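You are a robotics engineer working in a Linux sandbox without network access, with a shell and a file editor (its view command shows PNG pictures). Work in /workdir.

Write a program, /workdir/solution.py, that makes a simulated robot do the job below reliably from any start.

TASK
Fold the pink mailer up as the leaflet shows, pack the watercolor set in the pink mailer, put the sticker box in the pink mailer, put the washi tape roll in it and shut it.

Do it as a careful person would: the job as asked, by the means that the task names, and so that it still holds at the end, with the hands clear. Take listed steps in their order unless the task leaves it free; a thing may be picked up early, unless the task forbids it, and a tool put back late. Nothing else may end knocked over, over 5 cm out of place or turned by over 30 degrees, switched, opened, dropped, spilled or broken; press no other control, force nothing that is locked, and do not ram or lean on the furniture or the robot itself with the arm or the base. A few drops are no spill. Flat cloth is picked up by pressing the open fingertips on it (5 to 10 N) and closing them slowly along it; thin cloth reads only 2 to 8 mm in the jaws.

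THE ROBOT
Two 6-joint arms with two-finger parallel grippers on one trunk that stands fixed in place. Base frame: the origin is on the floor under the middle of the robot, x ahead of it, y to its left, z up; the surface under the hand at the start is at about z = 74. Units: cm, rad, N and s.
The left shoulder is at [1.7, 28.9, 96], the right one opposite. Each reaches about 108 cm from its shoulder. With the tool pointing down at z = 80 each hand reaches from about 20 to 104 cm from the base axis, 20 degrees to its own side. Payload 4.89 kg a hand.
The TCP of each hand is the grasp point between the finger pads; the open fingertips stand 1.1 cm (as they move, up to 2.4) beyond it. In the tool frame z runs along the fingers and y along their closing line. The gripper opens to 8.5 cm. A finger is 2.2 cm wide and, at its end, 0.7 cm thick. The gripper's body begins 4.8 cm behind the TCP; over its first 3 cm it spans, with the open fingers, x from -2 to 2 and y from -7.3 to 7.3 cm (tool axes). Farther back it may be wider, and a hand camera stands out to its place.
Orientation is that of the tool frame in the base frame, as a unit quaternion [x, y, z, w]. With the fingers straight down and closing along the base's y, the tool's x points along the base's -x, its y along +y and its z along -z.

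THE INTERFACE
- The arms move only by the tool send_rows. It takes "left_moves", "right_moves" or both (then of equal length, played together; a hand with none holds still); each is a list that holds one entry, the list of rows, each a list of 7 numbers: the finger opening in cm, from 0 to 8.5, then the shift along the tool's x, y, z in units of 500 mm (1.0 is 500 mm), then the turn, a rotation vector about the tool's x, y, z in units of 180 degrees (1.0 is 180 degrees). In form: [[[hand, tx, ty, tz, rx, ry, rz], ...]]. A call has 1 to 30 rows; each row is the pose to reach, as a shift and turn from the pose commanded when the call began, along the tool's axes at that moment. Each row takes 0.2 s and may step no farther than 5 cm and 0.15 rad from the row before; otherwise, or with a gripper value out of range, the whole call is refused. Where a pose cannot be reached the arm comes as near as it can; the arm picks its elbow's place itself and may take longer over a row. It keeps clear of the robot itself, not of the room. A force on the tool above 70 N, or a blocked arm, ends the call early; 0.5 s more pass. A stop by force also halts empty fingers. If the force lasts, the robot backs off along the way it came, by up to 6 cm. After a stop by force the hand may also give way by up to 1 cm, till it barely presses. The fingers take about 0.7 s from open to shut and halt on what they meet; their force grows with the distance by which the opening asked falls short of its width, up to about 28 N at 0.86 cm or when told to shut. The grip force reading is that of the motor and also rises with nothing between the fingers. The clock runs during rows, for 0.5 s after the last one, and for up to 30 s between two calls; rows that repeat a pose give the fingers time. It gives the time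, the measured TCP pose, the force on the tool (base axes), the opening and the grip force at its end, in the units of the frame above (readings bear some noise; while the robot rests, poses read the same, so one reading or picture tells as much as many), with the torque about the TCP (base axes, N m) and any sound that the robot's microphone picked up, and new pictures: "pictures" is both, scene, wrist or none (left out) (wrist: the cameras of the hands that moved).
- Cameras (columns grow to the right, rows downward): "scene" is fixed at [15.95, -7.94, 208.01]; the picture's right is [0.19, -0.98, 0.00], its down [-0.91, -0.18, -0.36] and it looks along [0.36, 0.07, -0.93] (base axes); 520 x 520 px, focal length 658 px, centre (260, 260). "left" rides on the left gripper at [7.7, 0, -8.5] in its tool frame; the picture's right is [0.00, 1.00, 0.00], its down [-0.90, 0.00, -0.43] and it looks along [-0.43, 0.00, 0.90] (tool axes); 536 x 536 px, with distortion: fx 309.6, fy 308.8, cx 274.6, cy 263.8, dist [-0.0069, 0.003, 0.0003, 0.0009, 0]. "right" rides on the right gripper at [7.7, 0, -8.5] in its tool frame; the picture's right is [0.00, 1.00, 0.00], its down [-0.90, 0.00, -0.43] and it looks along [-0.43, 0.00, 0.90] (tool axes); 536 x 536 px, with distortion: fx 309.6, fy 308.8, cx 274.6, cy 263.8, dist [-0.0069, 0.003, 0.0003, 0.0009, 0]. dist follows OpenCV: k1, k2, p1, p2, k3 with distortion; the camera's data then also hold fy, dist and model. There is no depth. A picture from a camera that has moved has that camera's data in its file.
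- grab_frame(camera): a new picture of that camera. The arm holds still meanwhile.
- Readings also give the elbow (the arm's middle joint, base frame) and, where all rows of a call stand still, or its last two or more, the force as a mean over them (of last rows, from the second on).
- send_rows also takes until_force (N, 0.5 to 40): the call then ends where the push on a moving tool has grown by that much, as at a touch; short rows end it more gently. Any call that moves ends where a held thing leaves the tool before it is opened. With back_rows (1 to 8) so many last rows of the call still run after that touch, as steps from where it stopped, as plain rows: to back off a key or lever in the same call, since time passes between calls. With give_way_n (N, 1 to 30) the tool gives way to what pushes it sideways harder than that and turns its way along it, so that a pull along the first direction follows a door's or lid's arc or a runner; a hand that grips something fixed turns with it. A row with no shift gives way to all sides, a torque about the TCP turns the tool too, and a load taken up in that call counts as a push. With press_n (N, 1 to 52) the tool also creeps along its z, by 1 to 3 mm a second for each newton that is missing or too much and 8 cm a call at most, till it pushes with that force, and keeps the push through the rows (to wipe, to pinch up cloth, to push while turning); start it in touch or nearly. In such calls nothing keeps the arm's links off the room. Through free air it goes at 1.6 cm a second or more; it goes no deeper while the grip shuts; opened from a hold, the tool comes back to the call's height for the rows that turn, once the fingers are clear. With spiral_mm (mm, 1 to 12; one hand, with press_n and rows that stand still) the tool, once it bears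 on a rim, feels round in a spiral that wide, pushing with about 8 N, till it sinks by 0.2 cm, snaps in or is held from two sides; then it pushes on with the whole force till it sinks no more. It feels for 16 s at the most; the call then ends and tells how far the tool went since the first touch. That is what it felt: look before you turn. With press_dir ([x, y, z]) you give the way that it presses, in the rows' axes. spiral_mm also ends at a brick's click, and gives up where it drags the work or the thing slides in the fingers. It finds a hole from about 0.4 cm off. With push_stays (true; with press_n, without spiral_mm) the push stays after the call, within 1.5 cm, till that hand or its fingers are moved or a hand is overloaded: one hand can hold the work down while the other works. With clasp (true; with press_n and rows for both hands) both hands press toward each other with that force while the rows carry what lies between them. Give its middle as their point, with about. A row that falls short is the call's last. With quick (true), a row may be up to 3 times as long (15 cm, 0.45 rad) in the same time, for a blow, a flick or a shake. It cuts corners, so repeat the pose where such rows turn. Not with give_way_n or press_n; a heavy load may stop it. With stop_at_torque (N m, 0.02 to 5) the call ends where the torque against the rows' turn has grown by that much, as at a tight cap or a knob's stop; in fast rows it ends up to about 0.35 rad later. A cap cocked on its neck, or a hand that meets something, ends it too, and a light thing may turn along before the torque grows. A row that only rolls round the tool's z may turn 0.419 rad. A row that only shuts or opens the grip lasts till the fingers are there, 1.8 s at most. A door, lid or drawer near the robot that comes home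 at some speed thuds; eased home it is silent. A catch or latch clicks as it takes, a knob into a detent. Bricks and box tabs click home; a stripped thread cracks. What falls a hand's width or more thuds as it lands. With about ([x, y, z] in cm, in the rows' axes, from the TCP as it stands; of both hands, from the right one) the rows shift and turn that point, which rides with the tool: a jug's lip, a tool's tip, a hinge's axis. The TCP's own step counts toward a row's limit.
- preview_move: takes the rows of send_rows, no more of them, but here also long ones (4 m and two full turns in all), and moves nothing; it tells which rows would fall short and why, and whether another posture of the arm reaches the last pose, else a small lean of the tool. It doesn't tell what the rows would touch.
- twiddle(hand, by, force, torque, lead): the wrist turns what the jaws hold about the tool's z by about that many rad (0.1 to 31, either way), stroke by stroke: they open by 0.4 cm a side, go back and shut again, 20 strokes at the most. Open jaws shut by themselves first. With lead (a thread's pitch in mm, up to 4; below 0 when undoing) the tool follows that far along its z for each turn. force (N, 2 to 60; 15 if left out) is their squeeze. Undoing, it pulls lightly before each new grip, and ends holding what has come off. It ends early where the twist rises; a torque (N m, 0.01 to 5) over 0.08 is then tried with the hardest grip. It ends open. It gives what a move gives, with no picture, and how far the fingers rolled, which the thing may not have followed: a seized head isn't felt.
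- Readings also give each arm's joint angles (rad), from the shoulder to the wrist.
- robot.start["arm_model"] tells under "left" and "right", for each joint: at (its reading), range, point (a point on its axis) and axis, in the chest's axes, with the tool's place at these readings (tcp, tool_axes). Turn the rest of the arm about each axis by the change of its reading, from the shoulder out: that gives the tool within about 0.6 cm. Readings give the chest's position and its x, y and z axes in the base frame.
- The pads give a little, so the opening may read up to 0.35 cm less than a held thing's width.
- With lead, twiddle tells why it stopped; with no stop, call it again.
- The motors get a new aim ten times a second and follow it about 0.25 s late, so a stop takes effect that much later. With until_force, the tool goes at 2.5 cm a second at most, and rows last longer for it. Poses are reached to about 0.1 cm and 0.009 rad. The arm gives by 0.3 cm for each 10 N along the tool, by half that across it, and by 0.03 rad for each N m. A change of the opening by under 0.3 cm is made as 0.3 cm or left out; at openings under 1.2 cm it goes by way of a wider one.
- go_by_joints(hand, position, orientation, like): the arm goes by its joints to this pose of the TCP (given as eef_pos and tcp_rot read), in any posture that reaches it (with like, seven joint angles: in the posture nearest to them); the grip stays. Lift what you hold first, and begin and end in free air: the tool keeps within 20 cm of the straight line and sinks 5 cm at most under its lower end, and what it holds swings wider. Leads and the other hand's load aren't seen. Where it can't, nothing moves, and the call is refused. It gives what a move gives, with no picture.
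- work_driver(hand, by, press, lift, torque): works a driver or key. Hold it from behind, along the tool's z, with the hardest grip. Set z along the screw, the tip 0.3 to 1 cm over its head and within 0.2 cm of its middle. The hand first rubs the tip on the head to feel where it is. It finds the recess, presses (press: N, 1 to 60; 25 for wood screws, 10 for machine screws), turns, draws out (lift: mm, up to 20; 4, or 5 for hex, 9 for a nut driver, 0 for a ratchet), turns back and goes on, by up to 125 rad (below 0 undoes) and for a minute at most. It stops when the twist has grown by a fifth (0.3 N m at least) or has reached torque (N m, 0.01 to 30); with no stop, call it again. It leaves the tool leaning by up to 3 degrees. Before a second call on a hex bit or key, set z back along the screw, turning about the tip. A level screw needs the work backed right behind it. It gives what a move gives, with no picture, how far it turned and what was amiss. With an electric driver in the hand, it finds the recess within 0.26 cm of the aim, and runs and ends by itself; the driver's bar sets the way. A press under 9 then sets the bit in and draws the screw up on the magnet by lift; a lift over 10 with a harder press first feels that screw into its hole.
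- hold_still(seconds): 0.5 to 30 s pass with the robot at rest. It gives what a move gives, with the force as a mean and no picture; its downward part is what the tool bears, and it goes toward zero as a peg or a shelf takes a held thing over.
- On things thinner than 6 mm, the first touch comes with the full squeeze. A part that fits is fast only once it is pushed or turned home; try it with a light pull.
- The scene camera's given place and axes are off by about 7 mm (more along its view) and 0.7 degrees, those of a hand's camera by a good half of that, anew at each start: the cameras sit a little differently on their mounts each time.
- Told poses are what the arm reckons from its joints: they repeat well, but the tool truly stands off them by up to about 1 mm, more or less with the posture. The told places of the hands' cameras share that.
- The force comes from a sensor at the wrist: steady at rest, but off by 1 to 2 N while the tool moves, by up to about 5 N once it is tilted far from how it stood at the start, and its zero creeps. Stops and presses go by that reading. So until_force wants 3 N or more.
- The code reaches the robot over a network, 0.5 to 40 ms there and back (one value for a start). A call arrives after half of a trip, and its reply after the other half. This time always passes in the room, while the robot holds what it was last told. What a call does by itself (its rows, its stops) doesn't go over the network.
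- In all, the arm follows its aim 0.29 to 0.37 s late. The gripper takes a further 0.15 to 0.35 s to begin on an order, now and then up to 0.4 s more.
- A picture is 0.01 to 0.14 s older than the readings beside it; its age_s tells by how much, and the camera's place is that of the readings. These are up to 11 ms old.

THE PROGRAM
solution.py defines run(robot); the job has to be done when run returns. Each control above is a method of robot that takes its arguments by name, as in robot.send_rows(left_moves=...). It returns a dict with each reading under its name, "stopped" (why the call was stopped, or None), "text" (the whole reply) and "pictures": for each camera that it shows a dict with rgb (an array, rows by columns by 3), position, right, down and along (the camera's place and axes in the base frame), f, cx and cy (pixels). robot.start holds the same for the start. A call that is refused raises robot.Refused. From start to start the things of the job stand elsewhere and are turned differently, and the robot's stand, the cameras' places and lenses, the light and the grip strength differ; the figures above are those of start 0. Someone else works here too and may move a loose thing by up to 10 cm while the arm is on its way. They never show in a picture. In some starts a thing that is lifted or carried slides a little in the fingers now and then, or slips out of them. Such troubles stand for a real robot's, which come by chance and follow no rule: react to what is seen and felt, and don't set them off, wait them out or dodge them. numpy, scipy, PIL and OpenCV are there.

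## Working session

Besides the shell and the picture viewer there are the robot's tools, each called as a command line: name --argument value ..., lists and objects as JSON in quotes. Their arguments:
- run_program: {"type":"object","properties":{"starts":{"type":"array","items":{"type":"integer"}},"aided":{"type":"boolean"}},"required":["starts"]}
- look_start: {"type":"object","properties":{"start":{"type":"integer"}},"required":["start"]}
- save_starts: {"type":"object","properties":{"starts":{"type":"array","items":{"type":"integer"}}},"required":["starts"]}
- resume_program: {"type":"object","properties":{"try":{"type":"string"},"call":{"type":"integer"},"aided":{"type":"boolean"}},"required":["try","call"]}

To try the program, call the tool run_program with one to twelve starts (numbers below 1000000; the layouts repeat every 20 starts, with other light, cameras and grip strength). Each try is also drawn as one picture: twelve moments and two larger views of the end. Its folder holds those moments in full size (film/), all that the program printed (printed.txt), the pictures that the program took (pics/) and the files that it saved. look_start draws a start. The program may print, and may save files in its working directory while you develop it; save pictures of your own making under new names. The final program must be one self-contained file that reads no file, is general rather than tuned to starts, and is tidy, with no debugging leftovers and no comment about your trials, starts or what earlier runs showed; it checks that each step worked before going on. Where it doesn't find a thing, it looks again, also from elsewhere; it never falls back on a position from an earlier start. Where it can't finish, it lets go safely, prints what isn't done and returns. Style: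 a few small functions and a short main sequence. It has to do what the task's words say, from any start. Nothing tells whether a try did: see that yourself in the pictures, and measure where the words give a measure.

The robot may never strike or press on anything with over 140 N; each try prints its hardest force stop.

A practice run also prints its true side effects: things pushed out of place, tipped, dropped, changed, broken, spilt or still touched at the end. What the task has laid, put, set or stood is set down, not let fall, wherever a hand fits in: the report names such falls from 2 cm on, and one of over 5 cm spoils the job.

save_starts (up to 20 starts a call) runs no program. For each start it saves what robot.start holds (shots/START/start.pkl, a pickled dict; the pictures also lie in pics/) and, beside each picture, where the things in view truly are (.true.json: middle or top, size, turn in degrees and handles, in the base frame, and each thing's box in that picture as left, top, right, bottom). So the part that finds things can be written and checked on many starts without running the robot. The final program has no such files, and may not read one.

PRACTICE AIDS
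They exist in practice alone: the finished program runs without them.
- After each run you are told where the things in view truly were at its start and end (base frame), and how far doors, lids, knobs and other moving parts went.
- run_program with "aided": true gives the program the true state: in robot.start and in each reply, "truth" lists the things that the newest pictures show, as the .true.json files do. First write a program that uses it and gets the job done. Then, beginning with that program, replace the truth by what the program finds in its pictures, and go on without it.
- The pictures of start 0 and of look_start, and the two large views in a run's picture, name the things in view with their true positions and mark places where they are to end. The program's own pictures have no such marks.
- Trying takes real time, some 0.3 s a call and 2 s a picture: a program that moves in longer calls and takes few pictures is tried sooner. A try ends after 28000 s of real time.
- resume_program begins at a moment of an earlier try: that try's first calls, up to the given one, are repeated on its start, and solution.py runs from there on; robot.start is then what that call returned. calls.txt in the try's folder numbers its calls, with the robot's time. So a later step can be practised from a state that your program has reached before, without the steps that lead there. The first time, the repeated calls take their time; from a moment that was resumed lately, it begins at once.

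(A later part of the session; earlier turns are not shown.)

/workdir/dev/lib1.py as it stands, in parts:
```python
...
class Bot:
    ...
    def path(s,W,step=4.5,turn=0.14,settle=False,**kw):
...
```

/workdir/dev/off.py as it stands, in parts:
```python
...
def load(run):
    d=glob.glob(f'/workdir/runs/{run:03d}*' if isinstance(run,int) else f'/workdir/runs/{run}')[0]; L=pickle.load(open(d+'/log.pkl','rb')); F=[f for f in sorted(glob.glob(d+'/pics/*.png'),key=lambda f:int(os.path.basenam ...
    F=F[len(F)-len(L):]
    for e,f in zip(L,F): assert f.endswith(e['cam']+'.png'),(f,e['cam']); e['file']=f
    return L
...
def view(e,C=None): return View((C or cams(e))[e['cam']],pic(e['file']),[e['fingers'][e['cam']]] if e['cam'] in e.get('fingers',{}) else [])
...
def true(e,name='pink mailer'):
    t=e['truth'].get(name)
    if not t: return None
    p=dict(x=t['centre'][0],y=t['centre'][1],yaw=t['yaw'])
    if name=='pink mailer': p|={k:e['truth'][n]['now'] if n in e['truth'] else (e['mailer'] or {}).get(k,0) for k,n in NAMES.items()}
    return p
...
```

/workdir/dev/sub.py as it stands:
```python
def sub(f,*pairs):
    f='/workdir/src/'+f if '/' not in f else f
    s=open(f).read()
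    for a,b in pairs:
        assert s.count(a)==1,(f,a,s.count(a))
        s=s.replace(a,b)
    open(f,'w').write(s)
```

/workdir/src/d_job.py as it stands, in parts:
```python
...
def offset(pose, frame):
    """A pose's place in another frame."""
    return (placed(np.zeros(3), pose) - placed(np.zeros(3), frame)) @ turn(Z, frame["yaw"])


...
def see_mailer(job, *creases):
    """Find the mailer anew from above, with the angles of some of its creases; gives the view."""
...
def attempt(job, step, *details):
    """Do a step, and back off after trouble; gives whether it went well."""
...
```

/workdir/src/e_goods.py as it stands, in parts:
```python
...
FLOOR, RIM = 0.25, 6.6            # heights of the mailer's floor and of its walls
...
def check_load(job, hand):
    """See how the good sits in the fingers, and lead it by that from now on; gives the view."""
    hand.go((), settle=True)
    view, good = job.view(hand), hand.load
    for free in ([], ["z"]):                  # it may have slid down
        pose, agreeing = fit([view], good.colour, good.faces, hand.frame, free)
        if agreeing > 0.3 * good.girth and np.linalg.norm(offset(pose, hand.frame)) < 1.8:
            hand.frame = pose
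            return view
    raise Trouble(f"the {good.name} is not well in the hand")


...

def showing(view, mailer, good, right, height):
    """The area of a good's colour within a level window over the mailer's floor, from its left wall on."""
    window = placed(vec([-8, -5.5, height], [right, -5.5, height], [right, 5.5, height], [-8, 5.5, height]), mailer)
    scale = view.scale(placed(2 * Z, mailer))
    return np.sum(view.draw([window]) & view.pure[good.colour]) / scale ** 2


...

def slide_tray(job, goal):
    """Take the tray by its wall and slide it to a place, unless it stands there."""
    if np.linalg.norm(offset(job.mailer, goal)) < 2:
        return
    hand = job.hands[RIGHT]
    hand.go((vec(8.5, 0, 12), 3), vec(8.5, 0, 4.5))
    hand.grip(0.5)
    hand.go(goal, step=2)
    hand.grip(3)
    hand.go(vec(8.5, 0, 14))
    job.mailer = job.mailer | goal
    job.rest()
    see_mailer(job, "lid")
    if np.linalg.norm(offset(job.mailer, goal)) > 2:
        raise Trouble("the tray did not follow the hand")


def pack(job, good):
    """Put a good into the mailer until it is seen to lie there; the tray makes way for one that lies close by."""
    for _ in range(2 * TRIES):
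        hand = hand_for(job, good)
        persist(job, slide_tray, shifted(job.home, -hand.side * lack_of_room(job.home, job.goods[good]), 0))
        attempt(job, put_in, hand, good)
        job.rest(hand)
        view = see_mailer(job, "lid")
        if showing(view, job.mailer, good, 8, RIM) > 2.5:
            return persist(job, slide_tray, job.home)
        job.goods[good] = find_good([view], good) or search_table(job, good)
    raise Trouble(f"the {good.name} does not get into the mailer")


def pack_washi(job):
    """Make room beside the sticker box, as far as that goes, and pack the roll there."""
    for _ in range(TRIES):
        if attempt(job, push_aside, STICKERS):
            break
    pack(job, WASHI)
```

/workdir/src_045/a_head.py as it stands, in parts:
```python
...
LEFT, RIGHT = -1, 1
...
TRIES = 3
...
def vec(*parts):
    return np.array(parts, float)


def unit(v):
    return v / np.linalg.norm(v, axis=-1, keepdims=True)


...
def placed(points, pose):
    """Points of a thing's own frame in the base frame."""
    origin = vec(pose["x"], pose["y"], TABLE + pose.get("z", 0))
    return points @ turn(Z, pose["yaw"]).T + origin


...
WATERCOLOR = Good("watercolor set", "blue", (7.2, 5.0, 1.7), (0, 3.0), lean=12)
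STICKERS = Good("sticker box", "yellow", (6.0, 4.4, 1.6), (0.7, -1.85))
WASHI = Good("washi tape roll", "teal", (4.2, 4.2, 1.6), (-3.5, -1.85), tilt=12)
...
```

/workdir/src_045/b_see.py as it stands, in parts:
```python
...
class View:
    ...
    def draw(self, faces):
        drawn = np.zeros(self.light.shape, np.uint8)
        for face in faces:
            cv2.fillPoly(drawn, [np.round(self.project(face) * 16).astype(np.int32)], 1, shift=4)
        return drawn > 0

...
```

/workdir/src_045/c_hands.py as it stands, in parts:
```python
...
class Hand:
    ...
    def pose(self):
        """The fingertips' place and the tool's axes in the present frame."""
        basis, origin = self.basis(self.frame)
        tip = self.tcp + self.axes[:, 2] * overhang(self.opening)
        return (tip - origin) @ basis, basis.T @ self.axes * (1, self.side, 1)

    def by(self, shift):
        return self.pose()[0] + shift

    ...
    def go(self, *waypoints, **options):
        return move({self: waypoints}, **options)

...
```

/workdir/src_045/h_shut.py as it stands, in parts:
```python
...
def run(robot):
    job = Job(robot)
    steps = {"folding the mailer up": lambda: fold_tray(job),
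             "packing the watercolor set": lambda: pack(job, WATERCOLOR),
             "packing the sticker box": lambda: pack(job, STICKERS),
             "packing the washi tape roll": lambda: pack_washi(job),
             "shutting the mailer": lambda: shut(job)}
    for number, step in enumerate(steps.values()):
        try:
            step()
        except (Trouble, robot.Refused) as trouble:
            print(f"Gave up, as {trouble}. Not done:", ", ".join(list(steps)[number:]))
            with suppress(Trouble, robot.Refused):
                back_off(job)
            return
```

View /workdir/v/m.png

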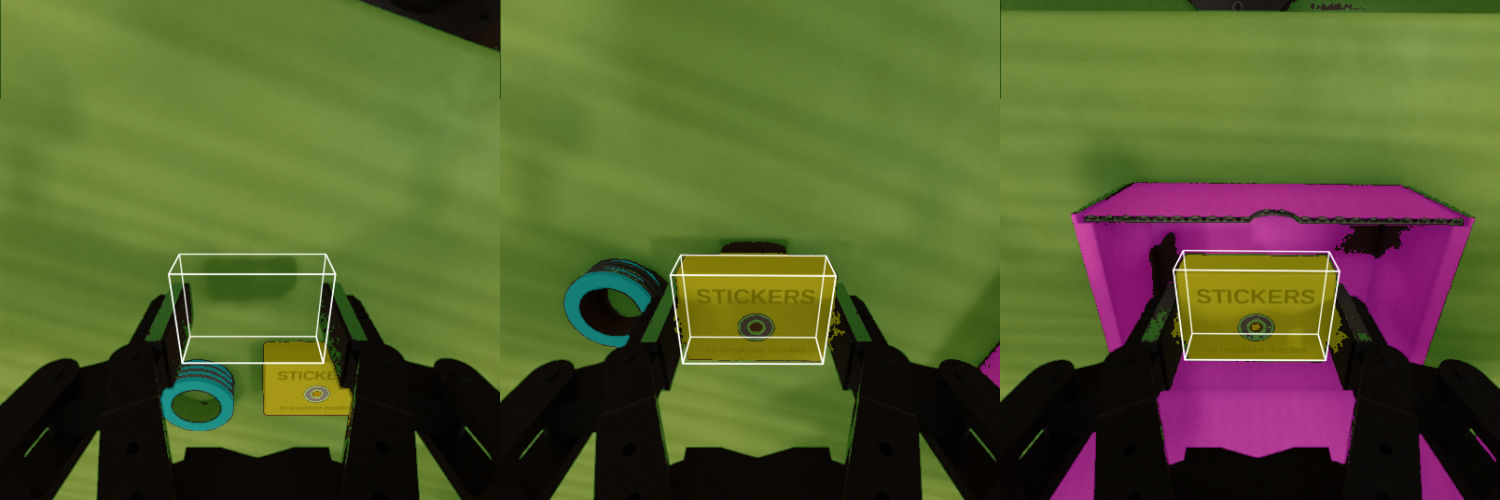

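```bash
cd /workdir/dev; python3 - <<'EOF'
exec(open('sub.py').read())
s=open('../src/e_goods.py').read()
a=s.index('def showing'); b=s.index('def slide_tray'); c=s.index('def pack_washi')
s=s[:a]+'''def showing(view, mailer, good, right=8.0, back=5.5, height=RIM):
    """The area of a good's colour within a level window over the mailer's floor, from its front left corner on."""
    window = placed(vec([-8, -5.5, height], [right, -5.5, height], [right, back, height], [-8, back, height]), mailer)
    scale = view.scale(placed(2 * Z, mailer))
    return np.sum(view.draw([window]) & view.pure[good.colour]) / scale ** 2


'''+s[b:c]+'''def shove(job, start, end, opening=0):
    """Stand the fingertips on the mailer's floor and push along what lies there."""
    hand, low = job.hands[RIGHT], (FLOOR + 0.4) * Z
    hand.go((start + 11 * Z, opening), start + 4 * Z)
    hand.go(start + low, step=0.5, until_force=5)
    if hand.pose()[0][2] < 1.6:
        hand.go(end + low, step=0.7)
    hand.go(hand.by(1.5 * Z + 0.3 * unit(start - end)), hand.by(10 * Z), vec(18, -3, 20))


def make_room(job, good, corner, *push):
    """Push a packed good out of the part of the floor that the next one needs, as far as that goes."""
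    for _ in range(TRIES):
        if showing(see_mailer(job), job.mailer, good, *corner, FLOOR + good.size[2]) < 2.5:
            return
        attempt(job, shove, *push)


def pack_stickers(job):
    make_room(job, WATERCOLOR, (8, 0.4), vec(0, -3.4, 0), vec(0, -0.75, 0), 4)
    pack(job, STICKERS)


def pack_washi(job):
    make_room(job, STICKERS, (0, 5.5), vec(-4, -1.85, 0), vec(-0.6, -1.85, 0))
    pack(job, WASHI)
'''
open('../src/e_goods.py','w').write(s)
sub('e_goods.py',("showing(view, job.mailer, good, 8, RIM) > 2.5","showing(view, job.mailer, good) > 2.5"),
('''    for free in ([], ["z"]):                  # it may have slid down
''','''    for free, share in (([], 0.3), (["z"], 0.6)):             # it may have slid down
'''),("agreeing > 0.3 * good.girth and","agreeing > share * good.girth and"))
sub('h_shut.py',("lambda: pack(job, STICKERS)","lambda: pack_stickers(job)"))
EOF
cat > sh2.py <<'EOF'
exec(open('off.py').read())
for d in sorted(glob.glob('/workdir/runs/048_*')+glob.glob('/workdir/runs/041_*')):
    n=os.path.basename(d); L=load(n); S=pickle.load(open(d+'/states.pkl','rb'))
    for e in L:
        w,m=true(e,'watercolor set'),true(e)
        if e['where']=='see_mailer<pack' and w and m and np.linalg.norm(offset(w,m))<5:
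            k=min(k for k in S if k>=e['call']); v=view(e)
            print(n,offset(w,m)[:2],' '.join('%.1f'%showing(v,S[k]['mailer'],WATERCOLOR,8,b,1.95) for b in (0,0.2,0.4,0.6,5.5))); break
EOF
python3 sh2.py
```

```text
041_start43 [-0.05  3.  ] 0.0 0.0 0.0 0.0 21.6
041_start46 [-0.   2.9] 0.0 0.0 0.0 0.7 23.7
041_start48 [0.  2.9] 0.0 0.0 0.0 0.4 20.4
041_start51 [-0.05  3.  ] 0.0 0.0 0.0 0.7 23.1
041_start56 [0.05 2.9 ] 0.0 0.0 0.0 0.3 21.0
041_start57 [-0.05  3.  ] 0.0 0.0 0.0 0.3 20.9
041_start60 [-0.  3.] 0.0 0.0 0.0 0.6 21.3
041_start61 [-0.05  2.9 ] 0.0 0.0 0.0 0.2 22.5
041_start64 [0.05 3.  ] 0.0 0.0 0.0 0.0 20.8
041_start67 [-0.05  2.9 ] 0.0 0.0 0.0 0.3 18.8
041_start73 [0.05 3.  ] 0.0 0.0 0.0 0.3 21.8
048_start101 [0.04 3.01] 0.0 0.0 0.0 0.6 23.0
048_start103 [0. 3.] 0.0 0.0 0.0 0.3 22.2
048_start105 [0. 3.] 0.0 0.0 0.0 0.0 31.0
048_start109 [0.78 0.91] 11.7 13.2 14.7 16.1 33.8
048_start112 [-3.49  1.62] 4.5 5.0 5.2 5.6 21.3
048_start117 [-0.1  2.9] 0.0 0.0 0.0 1.1 21.8
048_start119 [-0.87  2.07] 1.9 3.3 4.4 5.7 21.4
048_start42 [-0.06  3.  ] 0.0 0.0 0.0 0.1 21.0
048_start48 [-0.05  3.  ] 0.0 0.0 0.0 0.4 20.5
048_start56 [0.05 3.  ] 0.0 0.0 0.0 0.0 21.0
```

```bash
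cd /workdir; ls; ls dev src; wc -l src/*
```

```text
dev
pics
runs
shots
solution.py
src
src_045
start0
v
dev:
build.py
chk0.py
cl.py
cl2.py
cs2.py
cstat.py
cv0.py
dry.py
dry2.py
e1.py
e2.py
e3.py
e4.py
e5.py
e6.py
fitbody.py
gcheck.py
kin.py
lay.py
lib0.py
lib1.py
lk.txt
locks.py
locks2.py
mk
mkstate.py
mont.py
off.py
ov.py
rb.py
s0.py
s1.py
s2.py
sh2.py
sol045.py
sub.py
t1.py
t1.txt
t2.py
t2.txt
t3.txt
t4.txt
t5.txt
top.py
tr.py

src:
a_head.py
b_see.py
c_hands.py
d_job.py
e_goods.py
f_place.py
g_fold.py
h_shut.py
  157 src/a_head.py
  243 src/b_see.py
  134 src/c_hands.py
  148 src/d_job.py
  196 src/e_goods.py
   82 src/f_place.py
  176 src/g_fold.py
  111 src/h_shut.py
 1247 total
```

```bash
cd /workdir; cat src/a_head.py src/b_see.py src/c_hands.py
```

```text
"""Fold the pink mailer, pack it and shut it.

The flat blank is first slid to the table's front edge, where a finger gets under its panels.
Card springs back, so every crease is bent well past its final angle. The hand cameras are
calibrated on the blank's outline and then find the mailer and the goods anew at every step.

Lengths are in cm, angles in degrees. Moves are written in the frame of the thing worked on:
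X to its right, Y to its back, Z up from the table. Side -1 is the left, +1 the right.
"""
import re
from contextlib import suppress

import cv2
import numpy as np
from scipy.optimize import least_squares
from scipy.spatial.transform import Rotation

TABLE = 74.0                      # height of the table top
FACING = -90.0                    # yaw of a thing whose back points away from the robot
LEFT, RIGHT = -1, 1
HAND = {LEFT: "left", RIGHT: "right"}
TRIES = 3
X, Y, Z = np.eye(3)


class Trouble(Exception):
    """A move or a look did not go as planned."""


# ---------------------------------------------------------------- geometry

def vec(*parts):
    return np.array(parts, float)


def unit(v):
    return v / np.linalg.norm(v, axis=-1, keepdims=True)


def sin(angle):
    return np.sin(np.radians(angle))


def cos(angle):
    return np.cos(np.radians(angle))


def wrap(angle, period=360):
    return (angle + period / 2) % period - period / 2


def heading(angle):
    return vec(cos(angle), sin(angle), 0)


def turn(axis, angle):
    return Rotation.from_rotvec(unit(axis) * np.radians(angle)).as_matrix()


def placed(points, pose):
    """Points of a thing's own frame in the base frame."""
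    origin = vec(pose["x"], pose["y"], TABLE + pose.get("z", 0))
    return points @ turn(Z, pose["yaw"]).T + origin


def pointing(along, camera):
    """Tool axes with the fingers along one direction and the camera toward another."""
    z = unit(along)
    x = unit(camera - z * (camera @ z))
    return np.c_[x, np.cross(z, x), z]


def leaning(toward, angle, camera):
    """Tool axes with the fingers down and the wrist leant over by an angle."""
    return pointing(-cos(angle) * Z - sin(angle) * toward, camera)


def standoff(axes, normal):
    """Where the middle of the shut fingertips is when their corner touches a face."""
    return normal * (1.1 * abs(axes[:, 0] @ normal) + 0.7 * abs(axes[:, 1] @ normal))


DOWN = pointing(-Z, -Y)


# ---------------------------------------------------------------- shapes

def mirrored(half):
    return half + [(-x, y) for x, y in reversed(half)]


def cut_pattern():
    """The blank's panels: name -> (parent, way it lies from its crease, crease, outline)."""
    panels = {
        "base": (None, Y, 0, mirrored([(8.83, -5.65), (8.83, 5.65)])),
        "front": ("base", -Y, 5.65, mirrored([(8.5, -5.65), (8.5, -12.1), (1.1, -12.1), (0.6, -11.2)])),
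        "back": ("base", Y, 5.65, mirrored([(8.5, 5.65), (8.5, 12.15)])),
        "lid": ("back", Y, 12.15, mirrored([(7.69, 12.15), (7.69, 23.13)])),
        "flap": ("lid", Y, 23.13, mirrored([(7.2, 23.13), (7.2, 26.65), (6.9, 27.8), (6.05, 28.65),
                                           (4.9, 28.95)])),
    }
    ear = [(8.5, 5.9), (13.1, 5.9), (13.5, 6.3), (13.5, 10.4), (11.1, 11.75), (8.5, 11.85)]
    sides = {
        "back ear": ("back", 8.5, ear),
        "front ear": ("front", 8.5, [(x, -y) for x, y in ear]),
        "outer": ("base", 8.83, [(8.83, -5.72), (15.33, -5.72), (15.33, 5.72), (8.83, 5.72)]),
        "top": ("outer", 15.33, [(15.33, -5.35), (16.0, -5.35), (16.0, 5.35), (15.33, 5.35)]),
        "inner": ("top", 16.0, [(16.0, -5.35), (22.3, -5.0), (22.3, 5.0), (16.0, 5.35)]),
        "wing": ("lid", 7.69, [(7.69, 12.35), (9, 12.6), (10, 13.2), (11, 14.1), (12, 15.3), (13.1, 17),
                               (13.1, 20.3), (7.69, 22.4)]),
    }
    for side in HAND:
        for name, (parent, crease, outline) in sides.items():
            parent = (parent, side) if parent in sides else parent
            panels[name, side] = (parent, side * X, crease, [(side * x, y) for x, y in outline])
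    return panels


PANELS = cut_pattern()


def mailer_faces(pose):
    """The mailer's panels in the base frame; the pose holds its place and its creases' angles."""
    frames, faces = {None: (np.eye(3), 0.15 * Z)}, []
    for name, (parent, way, crease, outline) in PANELS.items():
        axes, origin = frames[parent]
        bend = turn(np.cross(way, Z), pose.get(name, 0))
        axes, origin = frames[name] = axes @ bend, origin + axes @ (way - bend @ way) * crease
        faces.append(placed(np.pad(outline, ((0, 0), (0, 1))) @ axes.T + origin, pose))
    return faces


class Good:
    """A thing to pack: its colour, size and place, and how the hand keeps clear of the walls there."""

    def __init__(self, name, colour, size, place, lean=0, tilt=0):
        self.name, self.colour, self.size, self.place = name, colour, vec(*size), vec(*place)
        self.lean, self.tilt = lean, tilt     # of the wrist, to the front and to the right
        self.round = size[0] == size[1]
        corners = [heading(a) for a in range(0, 360, 20)] if self.round else \
            [vec(1, 1, 0), vec(-1, 1, 0), vec(-1, -1, 0), vec(1, -1, 0)]
        self.foot = np.array(corners) * self.size / 2
        self.radius = np.linalg.norm(self.foot[0])
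        self.girth = np.linalg.norm(self.foot - np.roll(self.foot, 1, 0), axis=1).sum()

    def faces(self, pose):
        low = placed(self.foot, pose | dict(yaw=0) if self.round else pose)
        high = low + self.size[2] * Z
        return [high] + [np.array([low[i - 1], low[i], high[i], high[i - 1]]) for i in range(len(low))]


WATERCOLOR = Good("watercolor set", "blue", (7.2, 5.0, 1.7), (0, 3.0), lean=12)
STICKERS = Good("sticker box", "yellow", (6.0, 4.4, 1.6), (0.7, -1.85))
WASHI = Good("washi tape roll", "teal", (4.2, 4.2, 1.6), (-3.5, -1.85), tilt=12)
GOODS = (WATERCOLOR, STICKERS, WASHI)


# ---------------------------------------------------------------- pictures

def chroma(picture):
    """Log red/green, log blue/green and log green of every pixel."""
    logs = np.log(cv2.GaussianBlur(np.asarray(picture["rgb"], np.float32), (0, 0), 0.8) + 8)
    return np.dstack([logs[..., 0] - logs[..., 1], logs[..., 2] - logs[..., 1], logs[..., 1]])


def wood_colour(picture):
    """The table's chroma as this camera shows it; all colours are judged against it."""
    pixels = chroma(picture).reshape(-1, 3)
    pixels = pixels[(pixels[:, 0] > 0) & (abs(pixels[:, 1] + 0.4) < 0.2) & (pixels[:, 2] > 4.6)]
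    for spread in (0.1, 0.06):
        pixels = pixels[np.linalg.norm((pixels - np.median(pixels, axis=0))[:, :2], axis=1) < spread]
    return np.median(pixels, axis=0)


def sample(image, spots):
    """An image's values at pixel positions; zero outside it."""
    col, row = np.moveaxis(np.round(np.clip(spots, -1, len(image))).astype(int) + 1, -1, 0)
    return np.pad(image, 1)[row, col]


def grown(mask, radius):
    size = 2 * int(round(radius)) + 1
    return cv2.dilate(mask.astype(np.uint8), cv2.getStructuringElement(cv2.MORPH_ELLIPSE, (size, size))) > 0


def joined(mask, seeds):
    """The parts of a mask that hang together with some seeds."""
    labels = cv2.connectedComponents(mask.astype(np.uint8))[1]
    return np.isin(labels, labels[seeds & mask])


class Camera:
    """What is learnt about one camera: its colour cast and how it sits off its told place."""

    def __init__(self, picture):
        self.wood = wood_colour(picture)
        self.error = np.zeros(6)              # shift in cm and turn in degrees, in its own axes


class View:
    """One picture, sorted into colours, with its geometry."""

    def __init__(self, camera, picture, fingers=()):
        self.camera, self.picture, self.fingers = camera, picture, fingers
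        red, blue, self.light = np.moveaxis(chroma(picture) - camera.wood, -1, 0)
        rgb = np.asarray(picture["rgb"])
        glare = rgb[..., 0] > 245
        yellow = (blue + 0.7 * red < -0.24) & (red > -0.33)
        wood = ((abs(red + blue) < 0.1) | glare) & (abs(blue) < 0.15) & (self.light > -0.9) & ~yellow
        dull = (abs(red + blue - 0.07) < 0.2) & (red > -0.1) & (abs(blue) < 0.22) & (self.light > -1.25)
        pink = (red + blue > 0.3) & (red > 0) & (abs(blue - 0.42) < 0.24) & (self.light > -1.7)
        pink |= glare & (rgb[..., 1] < 240) & (blue > 0.25) & (red + blue > 0.2)
        self.pure = {"yellow": yellow, "blue": (blue - red > 0.8) & (blue > 0.38) & (self.light < -0.25),
                     "teal": (red < -0.33) & (blue > -0.05) & (blue < 0.05 - 0.5 * red)}
        shine = {"yellow": rgb[..., 1] > 240, "blue": (blue - red > 0.5) & (red < -0.15) & (self.light > -1.2),
                 "teal": (red < -0.25) & (abs(blue - 0.15) < 0.15) & (self.light > 0)}
        self.masks = {colour: joined(mask | shine[colour], ~grown(~mask, 1)) for colour, mask in self.pure.items()}
        self.masks |= {"pink": pink, "wood": wood, "ground": wood | dull, "known": wood | dull | pink}

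    def frame(self):
        axes = np.array([self.picture[key] for key in ("right", "down", "along")]).T
        shift, twist = self.camera.error[:3], np.radians(self.camera.error[3:])
        return axes @ Rotation.from_rotvec(twist).as_matrix(), self.picture["position"] + axes @ shift

    def project(self, points):
        axes, origin = self.frame()
        x, y, z = np.moveaxis((points - origin) @ axes, -1, 0)
        x, y = np.clip([x, y] / np.maximum(z, 1), -2, 2)
        pic, r = self.picture, x * x + y * y
        k1, k2, p1, p2, k3 = pic.get("dist", np.zeros(5))
        k = 1 + k1 * r + k2 * r ** 2 + k3 * r ** 3
        x, y = x * k + 2 * p1 * x * y + p2 * (r + 2 * x * x), y * k + 2 * p2 * x * y + p1 * (r + 2 * y * y)
        return np.stack([pic["cx"] + pic["f"] * x, pic["cy"] + pic.get("fy", pic["f"]) * y], -1)

    def scale(self, points):
        """Pixels per cm at these points."""
        axes, origin = self.frame()
        return self.picture["f"] / np.maximum((points - origin) @ axes[:, 2], 1)

    def draw(self, faces):
        drawn = np.zeros(self.light.shape, np.uint8)
        for face in faces:
            cv2.fillPoly(drawn, [np.round(self.project(face) * 16).astype(np.int32)], 1, shift=4)
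        return drawn > 0

    def map(self, mask, height=0.0):
        """A mask of this view laid on the table's map."""
        return sample(mask, self.project(MAP + height * Z))


CELL = 0.5                        # the table's map: base-frame points, rows along x
MAP = np.stack(np.meshgrid(np.arange(10, 115, CELL), np.arange(-70, 70, CELL), TABLE, indexing="ij"), -1)[:, :, 0]


def mapped(faces):
    """The map cells under some faces."""
    drawn = np.zeros(MAP.shape[:2], np.uint8)
    for face in faces:
        cv2.fillPoly(drawn, [np.round((face - MAP[0, 0])[:, 1::-1] / CELL).astype(np.int32)], 1)
    return drawn > 0


def edge_weights(faces):
    """Matrices that make points all along the faces' edges, and the edges' directions, of the corners."""
    corners = np.eye(sum(map(len, faces)))
    points, directions, first = [], [], 0
    for face in faces:
        for i in range(len(face)):
            a, b = corners[first + i], corners[first + (i + 1) % len(face)]
            length = np.linalg.norm(face[i] - face[(i + 1) % len(face)])
            count = int(length / 0.4) + 1
            points += [a + (b - a) * (k + 0.5) / count for k in range(count)]
            directions += [(b - a) / length] * count
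        first += len(face)
    return np.array(points), np.array(directions)


def match_outline(view, colour, faces, points, directions, reach):
    """Pair the points on the faces' outline with the nearest border of a colour, across the outline."""
    spots = view.project(points)
    normals = unit(view.project(points + 0.1 * directions) - spots + 1e-9)[:, ::-1] * (1, -1)
    drawn = view.draw(faces)
    ahead, behind = sample(drawn, spots + 2 * normals), sample(drawn, spots - 2 * normals)
    normals[ahead] *= -1
    scale = view.scale(points)
    steps = np.arange(-60, 61)
    line = spots[:, None] + steps[:, None] * normals[:, None]
    inside, known = sample(view.masks[colour], line), sample(view.masks["known"], line)
    border = inside & np.roll(inside, 2, 1) & ~np.roll(inside, -1, 1) & np.roll(known & ~inside, -6, 1)
    distance = np.where(border, abs(steps + 0.5), np.inf)
    found = np.flatnonzero((ahead != behind) & (distance.min(1) < np.minimum(reach * scale, 50)))
    return found, line[found, distance[found].argmin(1)] + normals[found] / 2, normals[found], scale[found]


def fit(views, colour, shape, pose, free=(), calibrate=False):
    """Fit a shape's outline to a colour; gives the pose and the length of outline that agrees."""
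    pose, keys = dict(pose), ["x", "y", "yaw", *free]
    cameras = list({view.camera: None for view in views}) if calibrate else []
    on_edges, along_edges = edge_weights(shape(pose))
    guess = np.r_[[pose.get(key, 0) for key in keys], 0]
    doubt = np.r_[5, 5, [20] * (len(keys) - 2), 0.7, [0.5] * 6 * len(cameras)]
    values = np.concatenate([guess] + [camera.error for camera in cameras])
    guess = np.r_[guess, np.zeros(6 * len(cameras))]

    def gaps(values):
        pose.update(zip(keys, values))
        for camera, error in zip(cameras, values[len(keys) + 1:].reshape(-1, 6)):
            camera.error = error
        points, bleed = on_edges @ np.vstack(shape(pose)), values[len(keys)]
        return np.concatenate([(np.sum((view.project(points[found]) - spots) * normals, 1) + bleed) / scale
                               for view, (found, spots, normals, scale) in zip(views, matches)])

    for reach in (3.0, 2.0, 1.0, 0.6, 0.4):
        faces = shape(pose)
        corners = np.vstack(faces)
        matches = [match_outline(view, colour, faces, on_edges @ corners, along_edges @ corners, reach)
                   for view in views]
        values = least_squares(lambda v: np.r_[gaps(v), 0.15 * (v - guess) / doubt], values,
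                               loss="soft_l1", f_scale=reach / 6, x_scale=doubt, max_nfev=8).x
        agreeing = 0.4 * np.sum(abs(gaps(values)) < 0.2)
    return pose, agreeing


def mismatch(view, pose):
    """The area in which the mailer shows where its model does not, or the ground where it does."""
    drawn = view.draw(mailer_faces(pose))
    scale = view.scale(placed(np.zeros(3), pose))
    wrong = joined(view.masks["pink"], drawn) & ~grown(drawn, 0.3 * scale)
    wrong |= view.masks["ground"] & ~grown(~drawn, 0.3 * scale)
    return np.sum(grown(~grown(~wrong | view.draw(view.fingers), 1), 1)) / scale ** 2


def fit_mailer(view, pose, creases):
    """Fit the mailer's place and some creases' angles, which may be far from those expected."""
    pose = fit([view], "pink", mailer_faces, pose)[0]
    for crease in creases:
        angles = pose[crease] % 10 + np.arange(-30, 111, 10)
        costs = [mismatch(view, pose | {crease: angle}) + abs(angle - pose[crease]) / 20 for angle in angles]
        pose[crease] = angles[np.argmin(costs)]
    return fit([view], "pink", mailer_faces, pose, creases)


def search_mailer(views, pose, yaws=range(-180, 180, 5)):
    """The mailer's rough place anywhere on the table, given how it is folded."""
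    votes = sum(view.map(view.masks["pink"]) * 1.0 - view.map(view.masks["ground"]) for view in views)
    votes = np.pad(np.clip(votes, -1, 1).astype(np.float32), 64)
    middle = MAP[64, 64]
    best, found = -np.inf, None
    for yaw in yaws:
        faces = mailer_faces(pose | dict(x=middle[0], y=middle[1], yaw=yaw))
        shadows = [middle + (face - middle) * 40 / (40 + TABLE - face[:, 2:]) for face in faces]
        body = mapped(shadows)[:129, :129]
        pattern = (1.5 * body - 0.5 * grown(body, 5)).astype(np.float32)
        scores = cv2.matchTemplate(votes, pattern, cv2.TM_CCORR)
        if scores.max() > best:
            x, y, _ = MAP[np.unravel_index(scores.argmax(), scores.shape)]
            best, found = scores.max(), pose | dict(x=x, y=y, yaw=yaw)
    return found


def patches(view, good, height):
    """Rough poses of the patches that have about a good's colour and size."""
    boxes = set()
    for masks in (view.pure, view.masks):
        mask = grown(view.map(masks[good.colour], height + good.size[2]), 1).astype(np.uint8)
        boxes |= set(map(cv2.minAreaRect, cv2.findContours(mask, cv2.RETR_EXTERNAL, cv2.CHAIN_APPROX_NONE)[0]))
    for (col, row), sides, angle in boxes:
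        x, y = MAP[0, 0, :2] + CELL * vec(row, col)
        if np.abs(np.log(CELL * (np.sort(sides)[::-1] + 0.1) / good.size[:2])).max() < 0.45:
            yaw = FACING if good.round else 90 * (sides[0] > sides[1]) - angle
            yield dict(x=x, y=y, z=height, yaw=yaw)


def find_good(views, good, height=0):
    """A good's pose from the view that shows its outline best, or None."""
    best, found = 0.7 * good.girth, None
    for view in views:
        for guess in patches(view, good, height):
            pose, agreeing = fit([view], good.colour, good.faces, guess)
            if agreeing > best:
                best, found = agreeing, pose | dict(yaw=FACING + wrap(pose["yaw"] - FACING, 180) * (not good.round))
    return found


def table_edge(views, middle):
    """The x of the table's front edge: the sharpest step from dark floor to light wood."""
    xs = np.arange(25, 70, 0.05)
    strip = np.stack(np.meshgrid(xs, middle + np.arange(-30, 30, 0.5), TABLE), -1)[:, :, 0]
    rise = np.zeros(len(xs))
    for view in views:
        spots = view.project(strip)
        light, ground = sample(view.light, spots), sample(view.masks["ground"], spots)
        step = (np.roll(light, -4, 1) - np.roll(light, 4, 1)) * np.roll(ground, -8, 1) * np.roll(ground, 8, 1)
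        rise += step.sum(0) * (xs < view.frame()[1][0])
    if rise.max() < 10:
        raise Trouble("the table's edge is not in view")
    peak = (abs(xs - xs[rise.argmax()]) < 0.5) & (rise > rise.max() / 2)
    return np.average(xs[peak], weights=rise[peak])



# ---------------------------------------------------------------- hands

REACH = 88                        # level distance from the shoulder, for fingers that point down


def overhang(opening):
    """How far the fingertips stand beyond the TCP."""
    return np.interp(opening, [0, 2, 4, 6, 7.5, 8.5], [2.4, 2.35, 2.2, 1.85, 1.45, 1.1])


class Hand:
    """One gripper, led by its fingertips in a thing's frame, with X toward the hand's own side.

    A waypoint is any of a frame (a pose), a place, tool axes and an opening, alone or in a
    tuple; what it leaves out stays. A new frame alone thus carries the hand along with it.
    """

    def __init__(self, robot, side):
        self.robot, self.side, self.name = robot, side, HAND[side]
        self.shoulder = vec(*robot.start["arm_model"][self.name]["point"][0])
        self.reply, self.frame = robot.start, dict(x=0, y=0, yaw=FACING)
        self.opening, self.load, self.clicks = 8.5, None, 0
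        self.feel()

    def feel(self):
        """Take the measured pose as the commanded one."""
        self.tcp = vec(*self.reply[self.name + "_eef_pos"])
        self.axes = Rotation.from_quat(self.reply[self.name + "_tcp_rot"]).as_matrix()

    def basis(self, frame):
        return turn(Z, frame["yaw"]) * (self.side, 1, 1), placed(np.zeros(3), frame)

    def pose(self):
        """The fingertips' place and the tool's axes in the present frame."""
        basis, origin = self.basis(self.frame)
        tip = self.tcp + self.axes[:, 2] * overhang(self.opening)
        return (tip - origin) @ basis, basis.T @ self.axes * (1, self.side, 1)

    def by(self, shift):
        return self.pose()[0] + shift

    def fingers(self):
        """The face that the fingers turn to the hand's camera."""
        half, end = self.opening / 2 + 1.4, overhang(self.opening) + 0.3
        return self.tcp + vec([1.1, -half, -4], [1.1, -half, end], [1.1, half, end], [1.1, half, -4]) @ self.axes.T

    def excess(self, frame, place):
        """The level way from a place back toward the shoulder, and how far it is beyond easy reach."""
        basis, origin = self.basis(frame)
        back = ((self.shoulder - origin) @ basis - place) * (1, 1, 0)
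        return unit(back), max(np.linalg.norm(back) - np.interp(place[2], [8, 30], [REACH, REACH - 6]), 0)

    def targets(self, waypoints):
        """Waypoints as fingertips, tool axes and opening in the base frame, each with its frame."""
        parts = {"frame": self.frame, 0: self.opening, 1: self.pose()[0], 2: self.pose()[1]}
        for waypoint in waypoints:
            for part in waypoint if isinstance(waypoint, tuple) else [waypoint]:
                parts["frame" if isinstance(part, dict) else np.ndim(part)] = part
            basis, origin = self.basis(parts["frame"])
            yield origin + basis @ parts[1], basis @ parts[2] * (1, self.side, 1), parts[0], parts["frame"]

    def row(self, tcp, axes, opening):
        twist = Rotation.from_matrix(self.axes.T @ axes).as_rotvec() / np.pi
        return np.r_[opening, (tcp - self.tcp) @ self.axes / 50, twist].tolist()

    def go(self, *waypoints, **options):
        return move({self: waypoints}, **options)

    def grip(self, opening):
        """Move the fingers alone."""
        self.go((self.by(self.pose()[1][:, 2] * (overhang(opening) - overhang(self.opening))), opening))

    def press(self, force, opening=None):
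        """Press down, and keep pressing until the next move."""
        still = [() if opening is None else opening] * 6
        self.go(*still, press_n=force, press_dir=(-self.axes[2]).tolist(), push_stays=True)


def plan_rows(hands, targets, step):
    """Even rows through the targets, as (number of the target, one TCP pose for each hand)."""
    starts = [(hand.tcp + hand.axes[:, 2] * overhang(hand.opening), hand.axes, hand.opening) for hand in hands]
    for number, ends in enumerate(targets):
        legs = [(a, b, Rotation.from_matrix(a[1].T @ b[1]).as_rotvec()) for a, b in zip(starts, ends)]
        count = max(max(np.linalg.norm(b[0] - a[0]) / step, np.linalg.norm(twist) / 0.14) for a, b, twist in legs)
        for share in np.linspace(0, 1, int(count) + 2)[1:]:
            poses = []
            for a, b, twist in legs:
                axes = a[1] @ Rotation.from_rotvec(share * twist).as_matrix()
                beyond = overhang(a[2]) + share * (overhang(b[2]) - overhang(a[2]))
                poses.append((a[0] + share * (b[0] - a[0]) - beyond * axes[:, 2], axes, b[2]))
            yield number, poses
        starts = ends


def send(hands, rows, options):
    """Send one call's rows; gives the reason for a stop, if any, and how many rows were done."""
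    moves = {hand.name + "_moves": [[hand.row(*poses[i]) for poses in rows]] for i, hand in enumerate(hands)}
    reply = hands[0].robot.send_rows(**moves, **options)
    stop, short = reply["stopped"] or "", "out of reach" in reply["text"]
    last = re.search(r"row (\d+)", stop)
    last = min(int(last[1]), len(rows)) if last else len(rows)
    hands[0].clicks += str(reply.get("heard")).count("click")
    for hand, pose in zip(hands, rows[last - 1]):
        hand.reply, (hand.tcp, hand.axes, hand.opening) = reply, pose
        if stop or short or "press_n" in options:
            hand.feel()
        if short and np.linalg.norm(hand.tcp - pose[0]) > 1.5:
            stop = f"a pose is out of the {hand.name} hand's reach"
    return stop, last - bool(stop)


def move(plans, step=3.6, settle=False, **options):
    """Lead hands through their waypoints together; gives whether a guarded move met something."""
    hands = list(plans)
    count = max(map(len, plans.values())) + 2 * settle
    targets = list(zip(*[hand.targets([*plans[hand], *[()] * count][:count]) for hand in hands]))
    for hand, target in zip(hands, targets[-1]):
        hand.frame = target[3]
    while targets:
        rows = list(plan_rows(hands, targets, step))
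        stop, done = send(hands, [poses for _, poses in rows[:30]], options)
        if "as much as was asked" in stop:
            return True
        if "held thing" in stop and hands[0].load:
            good, hands[0].load = hands[0].load, None
            raise Trouble(f"the {good.name} slipped from the fingers")
        if stop and "held thing" not in stop:
            raise Trouble(stop)
        targets = targets[rows[done][0]:] if done < len(rows) else []
    if settle:
        for hand in hands:
            hand.feel()
    return False
```

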